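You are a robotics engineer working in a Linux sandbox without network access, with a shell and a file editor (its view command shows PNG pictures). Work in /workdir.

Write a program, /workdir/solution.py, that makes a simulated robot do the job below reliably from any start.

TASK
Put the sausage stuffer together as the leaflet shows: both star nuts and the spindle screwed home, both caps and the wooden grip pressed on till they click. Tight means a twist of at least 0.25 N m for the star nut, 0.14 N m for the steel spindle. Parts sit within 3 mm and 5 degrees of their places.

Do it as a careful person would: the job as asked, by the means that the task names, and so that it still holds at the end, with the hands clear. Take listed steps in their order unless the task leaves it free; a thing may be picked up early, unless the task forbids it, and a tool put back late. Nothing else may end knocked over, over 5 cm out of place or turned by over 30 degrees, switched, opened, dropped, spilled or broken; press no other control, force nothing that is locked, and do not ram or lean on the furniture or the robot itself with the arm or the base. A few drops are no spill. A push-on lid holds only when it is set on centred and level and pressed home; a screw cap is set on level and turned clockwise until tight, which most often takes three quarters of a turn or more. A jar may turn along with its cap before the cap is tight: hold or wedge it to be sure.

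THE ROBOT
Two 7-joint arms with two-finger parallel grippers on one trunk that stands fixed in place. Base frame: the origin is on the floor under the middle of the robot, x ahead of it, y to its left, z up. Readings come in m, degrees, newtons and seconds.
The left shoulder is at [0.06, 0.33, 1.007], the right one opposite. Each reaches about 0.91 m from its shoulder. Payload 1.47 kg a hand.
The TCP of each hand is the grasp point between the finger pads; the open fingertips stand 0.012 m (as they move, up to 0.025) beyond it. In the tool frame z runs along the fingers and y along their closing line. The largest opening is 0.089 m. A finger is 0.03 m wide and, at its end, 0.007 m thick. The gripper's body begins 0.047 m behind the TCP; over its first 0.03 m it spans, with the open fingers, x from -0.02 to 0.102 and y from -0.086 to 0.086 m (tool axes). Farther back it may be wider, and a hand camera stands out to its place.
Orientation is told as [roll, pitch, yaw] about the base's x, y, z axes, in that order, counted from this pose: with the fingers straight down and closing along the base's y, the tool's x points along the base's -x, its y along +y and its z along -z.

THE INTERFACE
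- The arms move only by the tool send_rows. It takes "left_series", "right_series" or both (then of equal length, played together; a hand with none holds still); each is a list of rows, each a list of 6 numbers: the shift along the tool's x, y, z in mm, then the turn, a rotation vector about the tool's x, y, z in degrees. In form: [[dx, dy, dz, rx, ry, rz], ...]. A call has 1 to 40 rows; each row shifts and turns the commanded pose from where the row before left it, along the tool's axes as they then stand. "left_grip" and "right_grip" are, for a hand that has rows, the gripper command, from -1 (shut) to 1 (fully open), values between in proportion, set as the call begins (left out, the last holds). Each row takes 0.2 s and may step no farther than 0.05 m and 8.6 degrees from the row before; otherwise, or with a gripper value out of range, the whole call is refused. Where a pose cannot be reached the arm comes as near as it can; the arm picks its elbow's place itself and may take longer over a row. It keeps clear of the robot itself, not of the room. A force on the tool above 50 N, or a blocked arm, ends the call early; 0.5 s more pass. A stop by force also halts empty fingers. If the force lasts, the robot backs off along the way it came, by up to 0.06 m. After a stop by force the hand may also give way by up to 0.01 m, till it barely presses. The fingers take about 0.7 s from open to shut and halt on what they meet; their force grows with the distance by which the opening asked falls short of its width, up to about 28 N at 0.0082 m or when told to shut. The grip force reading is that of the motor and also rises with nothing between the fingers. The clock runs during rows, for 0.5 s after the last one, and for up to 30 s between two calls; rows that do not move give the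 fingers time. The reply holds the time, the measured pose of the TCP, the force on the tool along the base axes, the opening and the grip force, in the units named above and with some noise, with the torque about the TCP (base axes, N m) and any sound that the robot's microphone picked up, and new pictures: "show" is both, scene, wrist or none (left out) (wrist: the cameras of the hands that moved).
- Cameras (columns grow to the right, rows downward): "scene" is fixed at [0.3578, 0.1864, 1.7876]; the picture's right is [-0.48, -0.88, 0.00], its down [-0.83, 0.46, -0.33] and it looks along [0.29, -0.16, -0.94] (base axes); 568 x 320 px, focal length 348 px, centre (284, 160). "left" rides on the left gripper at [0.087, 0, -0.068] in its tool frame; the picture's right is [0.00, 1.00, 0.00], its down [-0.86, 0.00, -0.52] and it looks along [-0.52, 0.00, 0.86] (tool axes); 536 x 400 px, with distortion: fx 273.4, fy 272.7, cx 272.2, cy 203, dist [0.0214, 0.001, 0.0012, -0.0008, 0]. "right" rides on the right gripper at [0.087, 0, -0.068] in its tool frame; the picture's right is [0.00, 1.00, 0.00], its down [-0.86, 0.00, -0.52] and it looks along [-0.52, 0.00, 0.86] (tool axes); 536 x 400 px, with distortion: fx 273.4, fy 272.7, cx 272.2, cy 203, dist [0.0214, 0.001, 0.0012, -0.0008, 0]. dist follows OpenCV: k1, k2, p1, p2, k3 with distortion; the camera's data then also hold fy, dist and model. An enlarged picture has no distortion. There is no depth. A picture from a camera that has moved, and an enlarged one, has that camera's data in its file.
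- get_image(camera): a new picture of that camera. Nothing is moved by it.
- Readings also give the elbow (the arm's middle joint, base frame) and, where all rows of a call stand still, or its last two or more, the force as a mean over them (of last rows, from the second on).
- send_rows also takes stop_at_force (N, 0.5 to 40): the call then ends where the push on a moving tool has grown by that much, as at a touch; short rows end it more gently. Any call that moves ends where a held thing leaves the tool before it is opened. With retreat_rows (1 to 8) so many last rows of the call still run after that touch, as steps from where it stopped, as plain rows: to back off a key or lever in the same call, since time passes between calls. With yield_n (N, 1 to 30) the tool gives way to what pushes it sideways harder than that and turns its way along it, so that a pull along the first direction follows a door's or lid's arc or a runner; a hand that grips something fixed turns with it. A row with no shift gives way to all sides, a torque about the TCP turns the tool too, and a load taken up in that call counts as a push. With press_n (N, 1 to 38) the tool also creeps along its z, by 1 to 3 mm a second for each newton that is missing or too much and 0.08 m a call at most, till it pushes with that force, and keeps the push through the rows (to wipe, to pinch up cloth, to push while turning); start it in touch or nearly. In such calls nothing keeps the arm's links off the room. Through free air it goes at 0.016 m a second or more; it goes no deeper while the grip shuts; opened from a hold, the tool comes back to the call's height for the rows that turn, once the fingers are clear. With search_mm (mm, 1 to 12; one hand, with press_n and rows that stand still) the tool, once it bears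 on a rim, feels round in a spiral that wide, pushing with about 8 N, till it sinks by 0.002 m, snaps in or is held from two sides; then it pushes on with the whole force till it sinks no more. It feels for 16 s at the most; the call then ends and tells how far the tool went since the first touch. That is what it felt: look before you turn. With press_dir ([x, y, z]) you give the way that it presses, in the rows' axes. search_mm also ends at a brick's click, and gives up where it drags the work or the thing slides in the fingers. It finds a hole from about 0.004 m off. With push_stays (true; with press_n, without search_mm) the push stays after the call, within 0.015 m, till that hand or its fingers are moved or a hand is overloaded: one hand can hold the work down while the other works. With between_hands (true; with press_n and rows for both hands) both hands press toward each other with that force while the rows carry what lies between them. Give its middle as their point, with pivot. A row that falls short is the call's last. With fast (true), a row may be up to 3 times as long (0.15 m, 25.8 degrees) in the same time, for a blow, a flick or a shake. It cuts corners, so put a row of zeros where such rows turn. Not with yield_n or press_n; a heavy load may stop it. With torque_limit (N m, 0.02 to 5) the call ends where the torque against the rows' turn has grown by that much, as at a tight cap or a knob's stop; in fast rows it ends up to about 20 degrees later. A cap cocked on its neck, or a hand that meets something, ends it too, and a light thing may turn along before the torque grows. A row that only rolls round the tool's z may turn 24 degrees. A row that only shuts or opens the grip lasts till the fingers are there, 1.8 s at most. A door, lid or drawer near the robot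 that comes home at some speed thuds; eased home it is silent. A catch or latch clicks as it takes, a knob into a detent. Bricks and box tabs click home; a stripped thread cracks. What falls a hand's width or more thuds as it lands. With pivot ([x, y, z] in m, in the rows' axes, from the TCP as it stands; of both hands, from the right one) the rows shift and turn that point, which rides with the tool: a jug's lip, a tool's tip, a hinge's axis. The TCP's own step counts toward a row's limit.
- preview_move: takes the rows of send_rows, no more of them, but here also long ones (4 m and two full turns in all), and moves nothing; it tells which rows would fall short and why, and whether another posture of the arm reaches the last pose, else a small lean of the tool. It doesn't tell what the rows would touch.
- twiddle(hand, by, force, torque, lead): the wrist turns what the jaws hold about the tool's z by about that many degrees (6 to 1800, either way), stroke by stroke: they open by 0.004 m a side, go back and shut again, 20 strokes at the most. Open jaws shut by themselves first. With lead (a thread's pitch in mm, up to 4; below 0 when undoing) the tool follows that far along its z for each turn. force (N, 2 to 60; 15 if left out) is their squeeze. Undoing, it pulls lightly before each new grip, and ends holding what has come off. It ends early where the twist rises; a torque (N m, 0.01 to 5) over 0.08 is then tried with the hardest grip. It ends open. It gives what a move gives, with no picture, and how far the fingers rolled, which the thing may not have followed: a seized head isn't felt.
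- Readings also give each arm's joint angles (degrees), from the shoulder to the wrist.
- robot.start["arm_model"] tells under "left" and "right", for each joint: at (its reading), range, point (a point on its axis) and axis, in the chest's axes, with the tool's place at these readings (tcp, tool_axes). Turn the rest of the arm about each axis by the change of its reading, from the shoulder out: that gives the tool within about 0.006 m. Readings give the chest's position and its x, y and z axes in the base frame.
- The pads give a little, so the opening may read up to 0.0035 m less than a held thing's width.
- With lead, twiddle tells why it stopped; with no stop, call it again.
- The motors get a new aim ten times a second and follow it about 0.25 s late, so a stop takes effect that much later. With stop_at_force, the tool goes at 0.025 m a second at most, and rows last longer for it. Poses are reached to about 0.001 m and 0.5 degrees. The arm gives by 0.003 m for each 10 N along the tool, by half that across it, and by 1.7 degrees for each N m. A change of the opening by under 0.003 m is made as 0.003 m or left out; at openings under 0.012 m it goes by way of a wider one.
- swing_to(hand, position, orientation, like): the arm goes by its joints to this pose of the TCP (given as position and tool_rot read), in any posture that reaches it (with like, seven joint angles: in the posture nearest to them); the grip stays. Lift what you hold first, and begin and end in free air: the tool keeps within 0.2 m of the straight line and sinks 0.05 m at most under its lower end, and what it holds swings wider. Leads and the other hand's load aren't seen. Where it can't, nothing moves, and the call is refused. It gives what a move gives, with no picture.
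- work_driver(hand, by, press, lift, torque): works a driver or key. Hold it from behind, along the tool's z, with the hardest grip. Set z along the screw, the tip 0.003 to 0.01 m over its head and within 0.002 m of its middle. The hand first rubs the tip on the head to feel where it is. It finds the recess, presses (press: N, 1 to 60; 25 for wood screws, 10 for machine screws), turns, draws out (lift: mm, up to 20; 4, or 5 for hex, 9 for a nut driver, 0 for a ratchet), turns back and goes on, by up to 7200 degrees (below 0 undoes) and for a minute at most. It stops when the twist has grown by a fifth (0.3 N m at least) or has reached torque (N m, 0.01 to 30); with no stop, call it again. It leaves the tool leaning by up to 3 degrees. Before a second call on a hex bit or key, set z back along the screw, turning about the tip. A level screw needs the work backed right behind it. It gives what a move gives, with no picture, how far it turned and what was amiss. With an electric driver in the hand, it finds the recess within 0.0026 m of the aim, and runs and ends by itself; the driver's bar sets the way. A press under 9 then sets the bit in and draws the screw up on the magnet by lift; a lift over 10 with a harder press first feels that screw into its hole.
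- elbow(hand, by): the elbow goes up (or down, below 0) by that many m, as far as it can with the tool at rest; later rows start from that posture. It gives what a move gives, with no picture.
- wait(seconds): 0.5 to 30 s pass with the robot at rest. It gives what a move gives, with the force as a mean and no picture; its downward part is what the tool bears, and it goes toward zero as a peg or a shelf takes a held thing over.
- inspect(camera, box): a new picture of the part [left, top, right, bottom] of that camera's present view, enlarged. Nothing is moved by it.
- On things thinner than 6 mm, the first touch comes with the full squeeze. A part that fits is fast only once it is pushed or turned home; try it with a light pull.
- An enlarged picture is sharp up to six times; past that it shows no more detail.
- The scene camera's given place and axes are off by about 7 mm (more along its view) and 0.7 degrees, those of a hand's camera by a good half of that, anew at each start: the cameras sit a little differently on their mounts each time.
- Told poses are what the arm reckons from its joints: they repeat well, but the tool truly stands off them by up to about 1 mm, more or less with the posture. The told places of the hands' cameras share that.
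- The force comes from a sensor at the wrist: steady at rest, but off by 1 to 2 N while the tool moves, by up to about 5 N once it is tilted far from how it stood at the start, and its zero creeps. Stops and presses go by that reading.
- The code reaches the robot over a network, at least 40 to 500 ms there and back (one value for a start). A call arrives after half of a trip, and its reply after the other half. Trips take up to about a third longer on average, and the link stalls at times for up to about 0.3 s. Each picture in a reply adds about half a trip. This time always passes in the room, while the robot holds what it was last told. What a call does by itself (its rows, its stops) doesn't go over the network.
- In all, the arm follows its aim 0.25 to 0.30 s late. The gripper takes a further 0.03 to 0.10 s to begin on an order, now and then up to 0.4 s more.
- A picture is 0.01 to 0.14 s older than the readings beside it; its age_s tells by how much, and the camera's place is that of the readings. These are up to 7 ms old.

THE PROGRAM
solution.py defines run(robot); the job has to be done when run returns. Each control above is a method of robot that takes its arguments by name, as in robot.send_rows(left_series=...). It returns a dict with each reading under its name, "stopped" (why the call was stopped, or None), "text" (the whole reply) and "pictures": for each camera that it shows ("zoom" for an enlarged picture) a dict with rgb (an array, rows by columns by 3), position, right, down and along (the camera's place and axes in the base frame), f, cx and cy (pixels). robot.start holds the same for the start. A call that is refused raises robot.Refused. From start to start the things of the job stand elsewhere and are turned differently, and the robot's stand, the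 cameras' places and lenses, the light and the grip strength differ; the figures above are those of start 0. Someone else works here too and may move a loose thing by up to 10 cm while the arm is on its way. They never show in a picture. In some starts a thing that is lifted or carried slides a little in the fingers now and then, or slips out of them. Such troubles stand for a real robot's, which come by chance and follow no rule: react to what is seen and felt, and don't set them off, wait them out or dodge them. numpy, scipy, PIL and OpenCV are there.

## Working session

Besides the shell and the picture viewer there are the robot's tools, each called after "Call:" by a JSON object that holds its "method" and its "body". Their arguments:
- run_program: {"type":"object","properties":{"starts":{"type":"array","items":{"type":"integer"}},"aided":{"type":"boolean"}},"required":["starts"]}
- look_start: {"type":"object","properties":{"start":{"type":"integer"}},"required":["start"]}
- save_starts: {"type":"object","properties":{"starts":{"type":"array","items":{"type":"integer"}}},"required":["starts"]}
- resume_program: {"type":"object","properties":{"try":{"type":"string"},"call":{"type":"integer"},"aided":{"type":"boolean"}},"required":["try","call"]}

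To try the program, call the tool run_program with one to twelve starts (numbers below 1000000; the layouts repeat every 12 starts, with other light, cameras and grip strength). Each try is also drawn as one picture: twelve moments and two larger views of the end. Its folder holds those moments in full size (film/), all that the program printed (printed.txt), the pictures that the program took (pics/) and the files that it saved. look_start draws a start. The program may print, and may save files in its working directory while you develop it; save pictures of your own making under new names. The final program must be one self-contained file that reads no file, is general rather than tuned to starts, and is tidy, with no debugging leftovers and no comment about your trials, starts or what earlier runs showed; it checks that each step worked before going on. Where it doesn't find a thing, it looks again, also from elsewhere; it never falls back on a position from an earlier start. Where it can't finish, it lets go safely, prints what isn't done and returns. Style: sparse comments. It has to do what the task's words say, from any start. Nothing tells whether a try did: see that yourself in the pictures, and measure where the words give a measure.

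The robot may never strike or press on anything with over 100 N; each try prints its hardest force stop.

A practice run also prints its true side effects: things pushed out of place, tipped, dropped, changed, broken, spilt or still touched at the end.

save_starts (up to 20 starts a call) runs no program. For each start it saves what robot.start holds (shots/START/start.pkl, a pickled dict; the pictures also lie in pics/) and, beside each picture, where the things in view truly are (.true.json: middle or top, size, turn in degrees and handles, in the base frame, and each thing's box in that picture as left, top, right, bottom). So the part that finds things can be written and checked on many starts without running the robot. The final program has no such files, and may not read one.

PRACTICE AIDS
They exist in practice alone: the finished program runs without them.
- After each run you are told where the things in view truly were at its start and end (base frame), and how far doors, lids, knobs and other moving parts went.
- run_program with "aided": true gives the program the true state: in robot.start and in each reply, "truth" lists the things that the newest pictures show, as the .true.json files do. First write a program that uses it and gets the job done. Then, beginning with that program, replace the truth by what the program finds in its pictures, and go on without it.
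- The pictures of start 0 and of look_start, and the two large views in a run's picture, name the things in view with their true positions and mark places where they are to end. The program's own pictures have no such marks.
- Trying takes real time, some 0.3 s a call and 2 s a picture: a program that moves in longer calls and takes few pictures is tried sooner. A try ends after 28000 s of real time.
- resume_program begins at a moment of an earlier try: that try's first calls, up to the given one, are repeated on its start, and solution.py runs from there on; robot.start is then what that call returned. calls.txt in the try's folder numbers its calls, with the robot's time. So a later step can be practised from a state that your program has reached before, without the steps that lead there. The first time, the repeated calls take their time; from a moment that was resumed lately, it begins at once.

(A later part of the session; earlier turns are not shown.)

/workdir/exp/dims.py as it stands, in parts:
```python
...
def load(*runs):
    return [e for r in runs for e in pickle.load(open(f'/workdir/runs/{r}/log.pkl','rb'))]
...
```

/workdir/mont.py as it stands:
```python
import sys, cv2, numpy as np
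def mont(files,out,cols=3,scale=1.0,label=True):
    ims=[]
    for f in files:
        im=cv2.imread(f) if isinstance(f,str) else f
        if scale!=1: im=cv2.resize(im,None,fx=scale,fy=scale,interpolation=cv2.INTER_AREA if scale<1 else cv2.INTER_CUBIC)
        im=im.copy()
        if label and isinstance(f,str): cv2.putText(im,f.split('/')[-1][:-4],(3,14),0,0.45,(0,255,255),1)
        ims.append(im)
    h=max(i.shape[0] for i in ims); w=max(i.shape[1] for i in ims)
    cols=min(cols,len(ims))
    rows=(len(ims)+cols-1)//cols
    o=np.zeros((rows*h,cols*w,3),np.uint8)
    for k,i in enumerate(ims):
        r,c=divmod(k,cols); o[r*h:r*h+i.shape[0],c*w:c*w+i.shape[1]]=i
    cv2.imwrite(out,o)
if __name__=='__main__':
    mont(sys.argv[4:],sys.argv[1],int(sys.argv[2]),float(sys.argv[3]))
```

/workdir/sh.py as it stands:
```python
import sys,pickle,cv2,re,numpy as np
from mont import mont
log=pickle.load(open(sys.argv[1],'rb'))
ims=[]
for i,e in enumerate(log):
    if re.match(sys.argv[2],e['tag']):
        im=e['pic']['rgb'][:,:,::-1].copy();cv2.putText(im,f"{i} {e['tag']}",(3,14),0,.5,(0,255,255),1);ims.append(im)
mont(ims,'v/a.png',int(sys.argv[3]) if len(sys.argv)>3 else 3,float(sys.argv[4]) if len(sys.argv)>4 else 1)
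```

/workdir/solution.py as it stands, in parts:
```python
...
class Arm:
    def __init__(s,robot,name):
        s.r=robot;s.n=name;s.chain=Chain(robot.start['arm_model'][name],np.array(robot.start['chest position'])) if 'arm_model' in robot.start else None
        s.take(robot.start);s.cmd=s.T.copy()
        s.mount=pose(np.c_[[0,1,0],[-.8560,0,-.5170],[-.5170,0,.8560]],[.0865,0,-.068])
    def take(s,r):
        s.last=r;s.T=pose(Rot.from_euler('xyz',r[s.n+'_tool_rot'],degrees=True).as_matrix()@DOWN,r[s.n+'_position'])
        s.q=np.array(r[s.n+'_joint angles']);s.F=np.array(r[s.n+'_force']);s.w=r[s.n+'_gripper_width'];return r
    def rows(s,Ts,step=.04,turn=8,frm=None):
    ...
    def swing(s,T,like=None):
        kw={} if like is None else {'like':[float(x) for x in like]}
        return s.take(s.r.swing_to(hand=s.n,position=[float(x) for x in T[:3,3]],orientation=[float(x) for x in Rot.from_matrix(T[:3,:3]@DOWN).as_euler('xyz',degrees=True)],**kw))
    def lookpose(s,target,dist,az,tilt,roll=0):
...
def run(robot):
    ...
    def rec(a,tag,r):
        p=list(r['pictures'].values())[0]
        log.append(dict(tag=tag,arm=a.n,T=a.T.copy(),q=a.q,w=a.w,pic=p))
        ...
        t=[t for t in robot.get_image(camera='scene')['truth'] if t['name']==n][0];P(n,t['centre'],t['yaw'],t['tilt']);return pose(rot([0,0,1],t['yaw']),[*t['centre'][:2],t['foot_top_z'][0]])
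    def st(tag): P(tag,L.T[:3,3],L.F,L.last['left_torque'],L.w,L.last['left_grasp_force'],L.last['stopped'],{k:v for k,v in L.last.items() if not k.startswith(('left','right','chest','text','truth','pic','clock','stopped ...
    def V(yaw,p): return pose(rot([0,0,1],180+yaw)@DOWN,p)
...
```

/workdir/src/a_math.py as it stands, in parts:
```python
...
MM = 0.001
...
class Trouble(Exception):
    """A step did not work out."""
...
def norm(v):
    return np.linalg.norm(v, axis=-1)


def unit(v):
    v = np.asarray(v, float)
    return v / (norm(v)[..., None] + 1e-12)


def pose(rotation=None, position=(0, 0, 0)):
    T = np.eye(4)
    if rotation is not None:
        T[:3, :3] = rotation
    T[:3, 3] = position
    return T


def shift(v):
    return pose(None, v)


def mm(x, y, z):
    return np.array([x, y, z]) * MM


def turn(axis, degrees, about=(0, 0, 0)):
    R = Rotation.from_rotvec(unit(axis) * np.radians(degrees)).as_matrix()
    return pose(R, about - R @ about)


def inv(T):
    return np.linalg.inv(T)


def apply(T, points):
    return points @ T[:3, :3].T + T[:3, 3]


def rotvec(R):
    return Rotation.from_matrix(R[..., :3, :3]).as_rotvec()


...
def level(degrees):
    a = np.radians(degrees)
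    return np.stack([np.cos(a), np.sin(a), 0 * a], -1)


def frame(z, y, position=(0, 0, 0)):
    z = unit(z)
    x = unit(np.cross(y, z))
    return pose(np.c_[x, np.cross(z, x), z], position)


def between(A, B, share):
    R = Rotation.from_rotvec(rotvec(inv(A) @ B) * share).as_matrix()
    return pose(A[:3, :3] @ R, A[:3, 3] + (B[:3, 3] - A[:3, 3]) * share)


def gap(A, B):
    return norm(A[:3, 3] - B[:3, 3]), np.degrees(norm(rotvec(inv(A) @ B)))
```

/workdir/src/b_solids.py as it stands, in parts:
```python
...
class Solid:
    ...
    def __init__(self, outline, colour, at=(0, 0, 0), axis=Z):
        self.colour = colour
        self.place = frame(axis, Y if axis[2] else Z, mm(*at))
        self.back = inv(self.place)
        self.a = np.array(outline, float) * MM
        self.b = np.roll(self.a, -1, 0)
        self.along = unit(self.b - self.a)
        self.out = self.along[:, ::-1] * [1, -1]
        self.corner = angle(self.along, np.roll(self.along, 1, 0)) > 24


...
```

View /workdir/v/a.png

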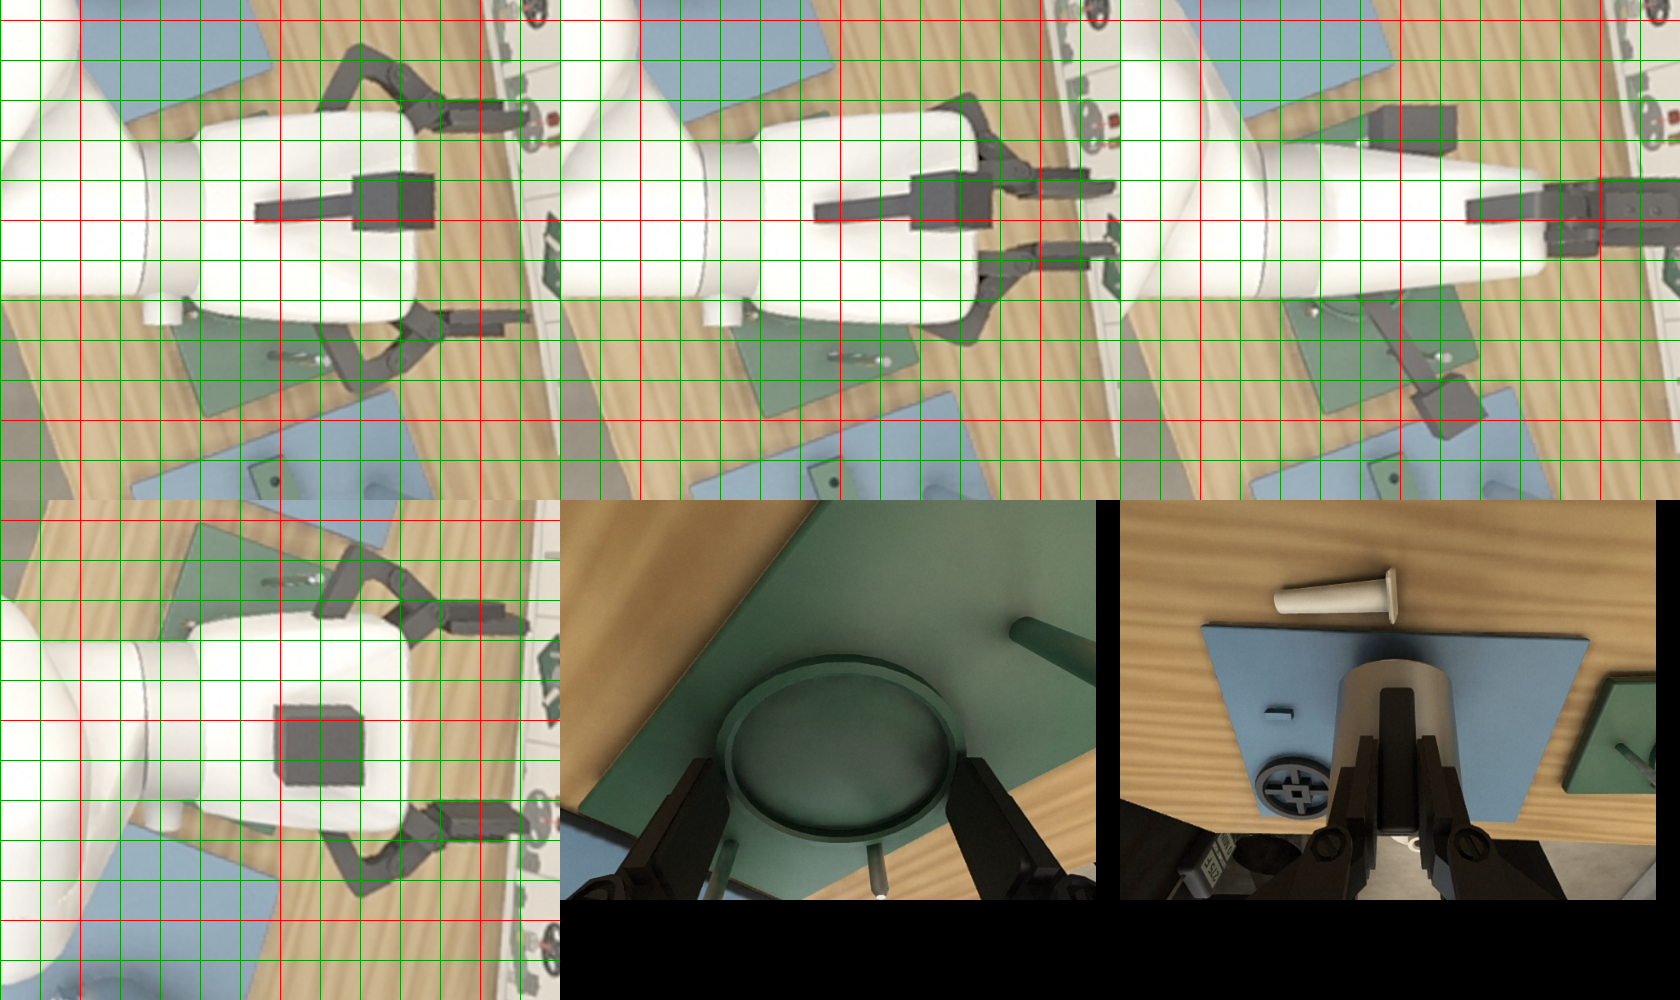

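```bash
cd /workdir
sed -i 's/np.roll(self.along, 1, 0)) > 24/np.roll(self.along, 1, 0)) > 39/' src/b_solids.py
cat > src/e_arm.py <<'E'
# ---------------------------------------------------------------- arms

UPPER, FORE, WRIST = mm(52.5, 0, 293), mm(-77.5, 0, 342.5), mm(-76, 0, 246.8)
LIMITS = np.radians([[-175, -116, -175, -3, -175, -95, -175], [175, 118, 175, 181, 175, 178, 175]])
STRETCH = 0.643
OPEN = 88.8 * MM
MOUNT = frame([-0.5175, 0, 0.8557], [-0.8557, 0, -0.5175], mm(86.54, 0, -67.7))
DOWN = np.diag([-1.0, 1.0, -1.0])


def dot(a, b):
    return np.einsum("...i,...i->...", a, b)


def steps(poses, length=0.04, degrees=8.0):
    path = []
    for A, B in zip(poses, poses[1:]):
        distance, rotation = gap(A, B)
        count = int(np.ceil(max(distance / length, rotation / degrees, 1e-9)))
        path += [between(A, B, (i + 1) / count) for i in range(count)]
    return path


class Linkage:
    """Kinematics of one arm; joint angles in radians, all counted the right-handed way."""

    def __init__(self, shoulder):
        self.shoulder = shoulder

    def forward(self, q):
        R, p = np.eye(3), self.shoulder
        points, axes = [], []
        for j, (c, s) in enumerate(zip(np.cos(q), np.sin(q))):
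            points.append(p)
            axes.append(R[:, 2 - j % 2])
            R = R @ ([[c, 0, s], [0, 1, 0], [-s, 0, c]] if j % 2 else [[c, -s, 0], [s, c, 0], [0, 0, 1]])
            p = p + R @ {2: UPPER, 3: FORE, 5: WRIST}.get(j, np.zeros(3))
        return pose(R * [-1, -1, 1], p), np.array(points), np.array(axes)

    def follow(self, q, path):
        """The postures that the arm takes along a path, or None where it would fall short."""
        postures = []
        for T in path:
            for _ in range(15):
                now, points, axes = self.forward(q)
                error = np.r_[T[:3, 3] - now[:3, 3], 0.2 * rotvec(T[:3, :3] @ now[:3, :3].T)]
                if norm(error) < 0.3 * MM:
                    break
                J = np.c_[np.cross(axes, now[:3, 3] - points), 0.2 * axes]
                q = q + J @ np.linalg.solve(J.T @ J + 5e-5 * np.eye(6), error)
            if norm(error) > MM or (q < LIMITS[0] + 0.08).any() or (q > LIMITS[1] - 0.08).any():
                return None
            postures.append(q)
        return postures

    def strain(self, q4, q5, q6, q7, elbow, wrist):
        reach = wrist - self.shoulder
        sideways = unit(np.cross(Z, reach)) * np.sign(self.shoulder[1])
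        raised = unit(Z - unit(reach) * unit(reach)[..., 2:])
        swivel = np.arctan2(dot(elbow - self.shoulder, sideways), dot(elbow - self.shoulder, raised))
        by_trunk = np.clip((0.30 - norm(reach[..., :2])) / 0.03, 0, 3) * np.clip((0.08 - reach[..., 2]) / 0.04, 0, 3)
        return (((swivel - 0.1) / 0.9) ** 2 + (q5 / 2.0) ** 4 + (q7 / 2.6) ** 8 + np.exp(-(q6 / 0.25) ** 2)
                + (q6 < 0) * (0.7 + (q6 / 1.2) ** 4) + (q6 / 2.5) ** 8 + (q4 / 2.8) ** 16 + by_trunk
                + np.exp((norm(reach) - STRETCH) / 0.006))

    def solve(self, poses):
        """The easiest posture for each pose and its strain, which is infinite out of reach."""
        poses = np.reshape(poses, (-1, 4, 4))
        rolls = np.radians(np.arange(-160, 161, 10))
        outward = np.einsum("nij,kj->nki", poses[:, :3, :3], level(-np.degrees(rolls)))
        wrists = (poses[:, :3, 3] - WRIST[2] * poses[:, :3, 2])[:, None] + WRIST[0] * outward
        lengths = norm(wrists - self.shoulder)
        n, k = np.nonzero((lengths < STRETCH) & (lengths > 0.2))
        a, b, length = norm(UPPER), norm(FORE), lengths[n, k]
        line = (wrists[n, k] - self.shoulder) / length[:, None]
        fore = np.arccos((length ** 2 + b * b - a * a) / (2 * length * b)) - np.arctan(FORE[0] / FORE[2])
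        upper = np.arccos((length ** 2 + a * a - b * b) / (2 * length * a)) + np.arctan(UPPER[0] / UPPER[2])
        A, B = dot(poses[n, :3, 2], line), dot(outward[n, k], line)
        solvable = np.tile(np.flatnonzero(np.hypot(A, B) > np.abs(np.cos(fore))), 2)
        n, k, line, fore, upper, A, B = (v[solvable] for v in (n, k, line, fore, upper, A, B))
        z, u = poses[n, :3, 2], outward[n, k]
        q6 = np.arctan2(B, A) + np.repeat([-1, 1], len(n) // 2) * np.arccos(np.cos(fore) / np.hypot(A, B))
        forearm = np.cos(q6)[:, None] * z + np.sin(q6)[:, None] * u
        hinge, knuckle = unit(np.cross(line, forearm)), np.cross(u, z)
        q5 = np.arctan2(dot(knuckle, np.cross(forearm, hinge)), dot(knuckle, hinge))
        arm = np.cos(upper)[:, None] * line - np.sin(upper)[:, None] * np.cross(hinge, line)
        elbow = self.shoulder + UPPER[2] * arm + UPPER[0] * np.cross(hinge, arm)
        strain = self.strain(fore + upper, q5, q6, rolls[k], elbow, wrists[n, k])
        order = np.argsort(strain)
        best = order[np.unique(n[order], return_index=True)[1]]
        best = best[strain[best] < 7]
        arm, hinge = arm[best], hinge[best]
        pivot = unit(np.cross(Z, arm))
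        pivot *= np.sign(dot(pivot, hinge))[:, None]
        costs, postures = np.full(len(poses), np.inf), np.zeros((len(poses), 7))
        costs[n[best]] = strain[best]
        postures[n[best]] = np.c_[np.arctan2(-pivot[:, 0], pivot[:, 1]), np.arctan2(dot(arm, np.cross(pivot, Z)), arm[:, 2]),
                                  np.arctan2(dot(hinge, np.cross(arm, pivot)), dot(hinge, pivot)),
                                  (fore + upper)[best], q5[best], q6[best], rolls[k[best]]]
        return costs, postures

    def cost(self, poses):
        flat = np.reshape(poses, (-1, 4, 4))
        _, first, same = np.unique(flat.reshape(-1, 16).round(4) @ np.sqrt(np.arange(2, 18) + 0.3), True, True)
        costs = [self.solve(flat[chunk])[0] for chunk in np.array_split(first, len(first) // 4000 + 1)]
        return np.concatenate(costs)[same].reshape(np.shape(poses)[:-2])

    def drawn_in(self, T):
        """The pose, moved toward the shoulder as far as the reach demands."""
        for _ in range(40):
            reach = T[:3, 3] - WRIST[2] * T[:3, 2] - self.shoulder
            if np.hypot(reach @ T[:3, 2], norm(np.cross(reach, T[:3, 2])) + WRIST[0]) < STRETCH - 0.008:
                break
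            T = shift(-0.005 * unit(reach * [1, 1, 0])) @ T
        return T


class Arm(Linkage):
    def __init__(self, robot, side):
        sign = 1 if side == "left" else -1
        super().__init__(np.array(robot.start["chest position"]) + [0.06, 0.33 * sign, 0])
        self.robot, self.side = robot, side
        self.signs = np.array([-sign, 1, -sign, 1, -sign, 1, -1])
        self.rest = frame(-Z, level(20 * sign - 90), self.shoulder + 0.34 * level(20 * sign) + 0.1 * Z)
        self.mount = MOUNT
        self.held = self.hold = None
        self.sounds = []
        self.read(robot.start)
        self.aim = self.tool

    def read(self, reply):
        rotation = Rotation.from_euler("xyz", reply[self.side + "_tool_rot"], degrees=True)
        self.tool = pose(rotation.as_matrix() @ DOWN, reply[self.side + "_position"])
        self.q = np.radians(reply[self.side + "_joint angles"]) * self.signs
        self.force, self.torque = np.array(reply[self.side + "_force"]), np.array(reply[self.side + "_torque"])
        self.width, self.squeeze = reply[self.side + "_gripper_width"], reply[self.side + "_grasp_force"]
        self.sounds += [str(value) for key, value in reply.items() if "sound" in key or "heard" in key]
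        return reply

    def call(self, control, **arguments):
        reply = self.read(getattr(self.robot, control)(hand=self.side, **arguments))
        self.aim = self.tool
        return reply

    def run(self, path, opening=None, **options):
        """Sends a path of poses as rows. Gives the reason for a stop, if there was one."""
        if opening is not None:
            options[self.side + "_grip"] = float(np.clip(2 * opening / OPEN - 1, -1, 1))
        for i in range(0, len(path), 40):
            rows = []
            for T in path[i:i + 40]:
                step = inv(self.aim) @ T
                rows.append(np.r_[step[:3, 3] / MM, np.degrees(rotvec(step))].round(4).tolist())
                self.aim = T
            stopped = self.read(self.robot.send_rows(**{self.side + "_series": rows}, **options))["stopped"]
            distance, rotation = gap(self.aim, self.tool)
            lost = stopped or "press_n" in options or "yield_n" in options or distance > 8 * MM or rotation > 4
            self.aim = between(self.aim, self.tool, 1.0 if lost else 0.25)
            if stopped:
                return stopped
        return None

    def move(self, *poses, length=0.04, degrees=8.0, **options):
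        return self.run(steps([self.aim, *poses], length, degrees), **options)

    def glide(self, *poses, **options):
        stopped = self.move(*poses, **options)
        if stopped:
            raise Trouble(f"the {self.side} arm was stopped: {stopped}")

    def jaws(self, opening):
        self.run([self.aim], opening)

    def settle(self):
        self.read(self.robot.wait(seconds=0.5))

    def swing(self, T, q):
        angles = Rotation.from_matrix(T[:3, :3] @ DOWN).as_euler("xyz", degrees=True)
        return self.call("swing_to", position=T[:3, 3].tolist(), orientation=angles.tolist(),
                         like=np.degrees(q * self.signs).tolist())["stopped"]

    def snap(self, box):
        return self.robot.inspect(camera=self.side, box=[float(v) for v in box])["pictures"]["zoom"]

    def view_of(self, picture):
        tool = pose((camera_of(picture) @ inv(MOUNT))[:3, :3], self.tool[:3, 3])
        screens = [(hand_shape(round(self.width / MM)), tool)]
        if self.held:
            screens.append((self.held.shape, tool @ self.hold))
        return View(picture, tool, self.mount, screens)

    def look(self, points, margin=12 * MM):
        """An enlarged view of the points, or None if they are out of sight."""
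        p = apply(inv(self.tool @ self.mount), points)
        p = p[p[:, 2] > 0.03]
        uv = PICTURE / 2 + [4, 3] + 273 * p[:, :2] / p[:, 2:]
        within = ((uv > 5) & (uv < PICTURE - 5)).all(1)
        if not within.any():
            return None
        uv, pad = uv[within], 273 * margin / p[within, 2:]
        low, high = (uv - pad).min(0), (uv + pad).max(0)
        half = PICTURE / 2 * np.clip(((high - low) / PICTURE).max(), 1 / 6, 0.97)
        middle = np.clip((low + high) / 2, half, PICTURE - half)
        return self.view_of(self.snap([*(middle - half), *(middle + half)]))

    def panorama(self):
        """The whole view at twice the resolution, pieced together from four enlargements."""
        whole = {"f": 546.0, "cx": PICTURE[0] + 8, "cy": PICTURE[1] + 6, "rgb": np.zeros((*(2 * PICTURE[::-1]), 3), np.uint8)}
        for corner in np.array([(0, 0), (1, 0), (0, 1), (1, 1)]) * PICTURE * 0.48:
            tile = self.snap([*corner, *(corner + PICTURE * 0.52)])
            k = whole["f"] / tile["f"]
            offset = [whole[c] - 0.5 - k * (tile[c] - 0.5) for c in ("cx", "cy")]
            border = cv2.BORDER_TRANSPARENT if corner.any() else cv2.BORDER_REPLICATE
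            cv2.warpAffine(tile["rgb"], np.c_[k * np.eye(2), offset], 2 * PICTURE, whole["rgb"], borderMode=border)
        return self.view_of({**tile, **whole})


E
cat > src/d_vision.py <<'E'
# ---------------------------------------------------------------- pictures

PICTURE = np.array([536, 400])


def camera_of(picture):
    return frame(picture["along"], picture["down"], picture["position"])


class View:
    def __init__(self, picture, tool, mount, screens=()):
        self.picture=picture;self.tool=tool;self.mount=mount
def hand_shape(w): return None
E
cat > exp/e5.py <<'E'
import pickle
def run(robot):
    arms=[Arm(robot,'left'),Arm(robot,'right')];out=open('out.txt','w');log=[]
    def P(*a): print(*a,file=out,flush=True)
    def go(a,T):
        c,q=a.solve(T)
        for mode in (0,1):
            path=steps([a.aim,T])
            if mode:
                path=steps([a.aim]+[pose(a.forward(a.q+(q[0]-a.q)*s)[0][:3,:3],between(a.aim,T,s)[:3,3]) for s in (.2,.4,.6,.8)]+[T])
            qs=a.follow(a.q,path)
            if qs and np.abs(qs[-1]-q[0])[2:].max()<1.0:
                a.run(path);P(mode,np.degrees(q[0]).round(),np.degrees(qs[-1]).round(),np.degrees(a.q).round(),gap(a.forward(a.q)[0],a.tool));return
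        a.swing(T,q[0]);P('swing',np.degrees(q[0]).round(),np.degrees(a.q).round())
    for a in arms:
        up=a.aim.copy();up[2,3]=1.1;a.move(a.drawn_in(up))
    for a in sorted(arms,key=lambda a:-a.tool[1,3]*a.shoulder[1]): go(a,a.rest)
    r=robot.get_image(camera='scene');log.append(dict(tag='scene',pic=r['pictures']['scene'],truth=r['truth']))
    b=[np.array(t['centre']) for n in ('canister board','press parts board') for t in r['truth']+robot.start['truth'] if t['name']==n];b=[b[0],b[-1]]
    last=None
    for s in (-.1,.3,.7,1.1):
        tg=b[0]+(b[1]-b[0])*s;tg[2]=.72
        C=[];pen=[]
        for az in range(0,360,15):
            for tilt in (1,10,20,30,40):
                for roll in range(-180,180,20):
                    z=level(az)*np.sin(np.radians(tilt))-Z*np.cos(np.radians(tilt))
                    C.append(frame(z,-level(az),tg-z*.43/-z[2])@turn(Z,roll)@inv(MOUNT));pen.append((tilt/20)**2+2*abs(C[-1][:3,1]@np.cross(Z,unit(b[1]-b[0]))))
        C=np.array(C);cs=np.array([a.cost(C)+pen for a in arms]);i,j=np.unravel_index(cs.argmin(),cs.shape);a=arms[i]
        if last and last is not a: go(last,last.rest)
        last=a;go(a,C[j]);a.settle();P(a.side,a.tool[:3,3],cs.min())
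        v=a.panorama();log.append(dict(tag='pan',arm=a.side,pic=v.picture,T=v.tool,w=a.width))
        for sg in (-1,1):
            v=a.look(apply(a.tool,np.array([mm(x,sg*y,z) for x in (-15,16) for y in (44,52) for z in (-18,12)])),.008);log.append(dict(tag='finger',arm=a.side,pic=v.picture,T=v.tool,w=a.width))
        r=robot.get_image(camera=a.side);log.append(dict(tag='truth',truth=r['truth']))
    pickle.dump(log,open('log.pkl','wb'))
E
cat src/a_math.py src/b_solids.py src/d_vision.py src/e_arm.py exp/e5.py > solution.py
```

```text
(no output)
```

Call:
{"method": "run_program", "body": {"starts": [4], "aided": true}}

```text
start 4: the program ran to its end; ended at 35 s after 42 calls; force stops 0; side effects: none; picture: runs/009_start4/film.png
truly, at the start (base frame, m): stuffer base middle [0.659, 0.084, 0.805], turned 164.0 degrees; filled canister middle [0.697, 0.405, 0.778], turned -90.0 degrees; white nozzle middle [0.72, 0.51, 0.745], turned -90.0 degrees; white piston middle [0.555, 0.307, 0.746], turned 51.0 degrees; green crossbar middle [0.655, -0.145, 0.744], turned -90.0 degrees; spacer tube middle [0.73, -0.105, 0.793], turned -90.0 degrees; spacer tube middle [0.73, -0.175, 0.793], turned -90.0 degrees; black handwheel middle [0.565, 0.498, 0.741], turned 92.0 degrees; star nut middle [0.553, -0.069, 0.738], turned 55.0 degrees; star nut middle [0.58, -0.133, 0.738], turned -90.0 degrees; yellow vent cap middle [0.655, -0.28, 0.741], turned 102.0 degrees; steel spindle middle [0.555, -0.32, 0.738], turned 67.0 degrees; red wheel cap middle [0.58, -0.198, 0.737], turned -90.0 degrees; wooden grip middle [0.552, -0.242, 0.748], turned -39.0 degrees; press parts board middle [0.66, -0.185, 0.739], turned -90.0 degrees; canister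 board middle [0.66, 0.405, 0.728], turned -90.0 degrees
truly, at the end (base frame, m): stuffer base middle [0.659, 0.084, 0.805], turned 164.0 degrees; filled canister middle [0.697, 0.405, 0.778], turned -90.0 degrees; white nozzle middle [0.72, 0.51, 0.745], turned -90.0 degrees; white piston middle [0.555, 0.307, 0.746], turned 51.0 degrees; green crossbar middle [0.655, -0.145, 0.744], turned -90.0 degrees; spacer tube middle [0.73, -0.105, 0.793], turned -90.0 degrees; spacer tube middle [0.73, -0.175, 0.793], turned -90.0 degrees; black handwheel middle [0.565, 0.498, 0.741], turned 92.0 degrees; star nut middle [0.553, -0.069, 0.738], turned 55.0 degrees; star nut middle [0.58, -0.133, 0.738], turned -90.0 degrees; yellow vent cap middle [0.655, -0.28, 0.741], turned 102.0 degrees; steel spindle middle [0.555, -0.32, 0.738], turned 67.0 degrees; red wheel cap middle [0.58, -0.198, 0.737], turned -90.0 degrees; wooden grip middle [0.552, -0.242, 0.748], turned -39.0 degrees; press parts board middle [0.66, -0.185, 0.739], turned -90.0 degrees
```

```bash
cd /workdir; d=$(ls -d runs/* | tail -1); cat $d/out.txt | sed 's/  */ /g' | cut -c1-200; python3 sh.py $d/log.pkl 'pan' 2 0.7; python3 - $d <<'E'
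import pickle,sys
s={}
for e in pickle.load(open(sys.argv[1]+'/log.pkl','rb')):
    for t in e.get('truth',[]): s[t['name']]=t
for n,t in s.items():
    if not any(k in n for k in ('base','canister','white','cross','tube','wheel','nut','cap','spindle','grip')): print(t)
E
```

```text
swing [-20. -26. -0. 119. 0. 87. 0.] [-20. -26. 0. 119. -0. 87. 0.]
1 [ 20. -26. -0. 119. -0. 87. 0.] [ 10. -26. 7. 119. 3. 87. -3.] [ 11. -26. 7. 119. 3. 87. -3.] (np.float64(0.00040976978564770465), np.float64(0.14114271804518547))
swing [-71. -5. 86. 116. -7. 36. 20.] [-70. -3. 85. 115. -9. 36. 21.]
left [0.6236 0.4691 1.0475] 0.010099233296456558
0 [-58. -3. 46. 118. 13. 35. -20.] [-59. -4. 47. 118. 13. 35. -20.] [-59. -4. 48. 118. 13. 35. -20.] (np.float64(0.0002694596664118587), np.float64(0.09050843335955458))
left [0.6234 0.2325 1.0481] 0.01629994978355972
0 [-25. 18. -13. 91. 28. 50. -50.] [-67. 21. 37. 92. 5. 46. -37.] [-69. 21. 40. 92. 4. 45. -36.] (np.float64(0.0008146987952480148), np.float64(0.14285767639162014))
left [ 0.6254 -0.0082 1.0476] 0.007334287864821735
0 [ 20. -26. -0. 119. -0. 87. 0.] [-51. -45. 44. 117. 30. 98. -32.] [-50. -45. 44. 117. 30. 98. -31.] (np.float64(0.0006087521212711943), np.float64(0.17257392124714072))
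swing [ 73. -4. -62. 117. -15. 36. 20.] [ 65. -3. -54. 117. -13. 36. -18.]
right [ 0.6264 -0.2441 1.0477] 0.012177189288640373
{'name': 'press parts board', 'centre': [0.66, -0.185, 0.739], 'size': [0.31, 0.23, 0.038], 'yaw': -90.0, 'tilt': 0, 'foot_top_z': [0.72, 0.758]}
{'name': 'leaflet', 'centre': [0.981, 0.001, 0.853], 'size': [0.42, 0.193, 0.265], 'yaw': -108.0, 'tilt': 0, 'foot_top_z': [0.72, 0.985]}
```

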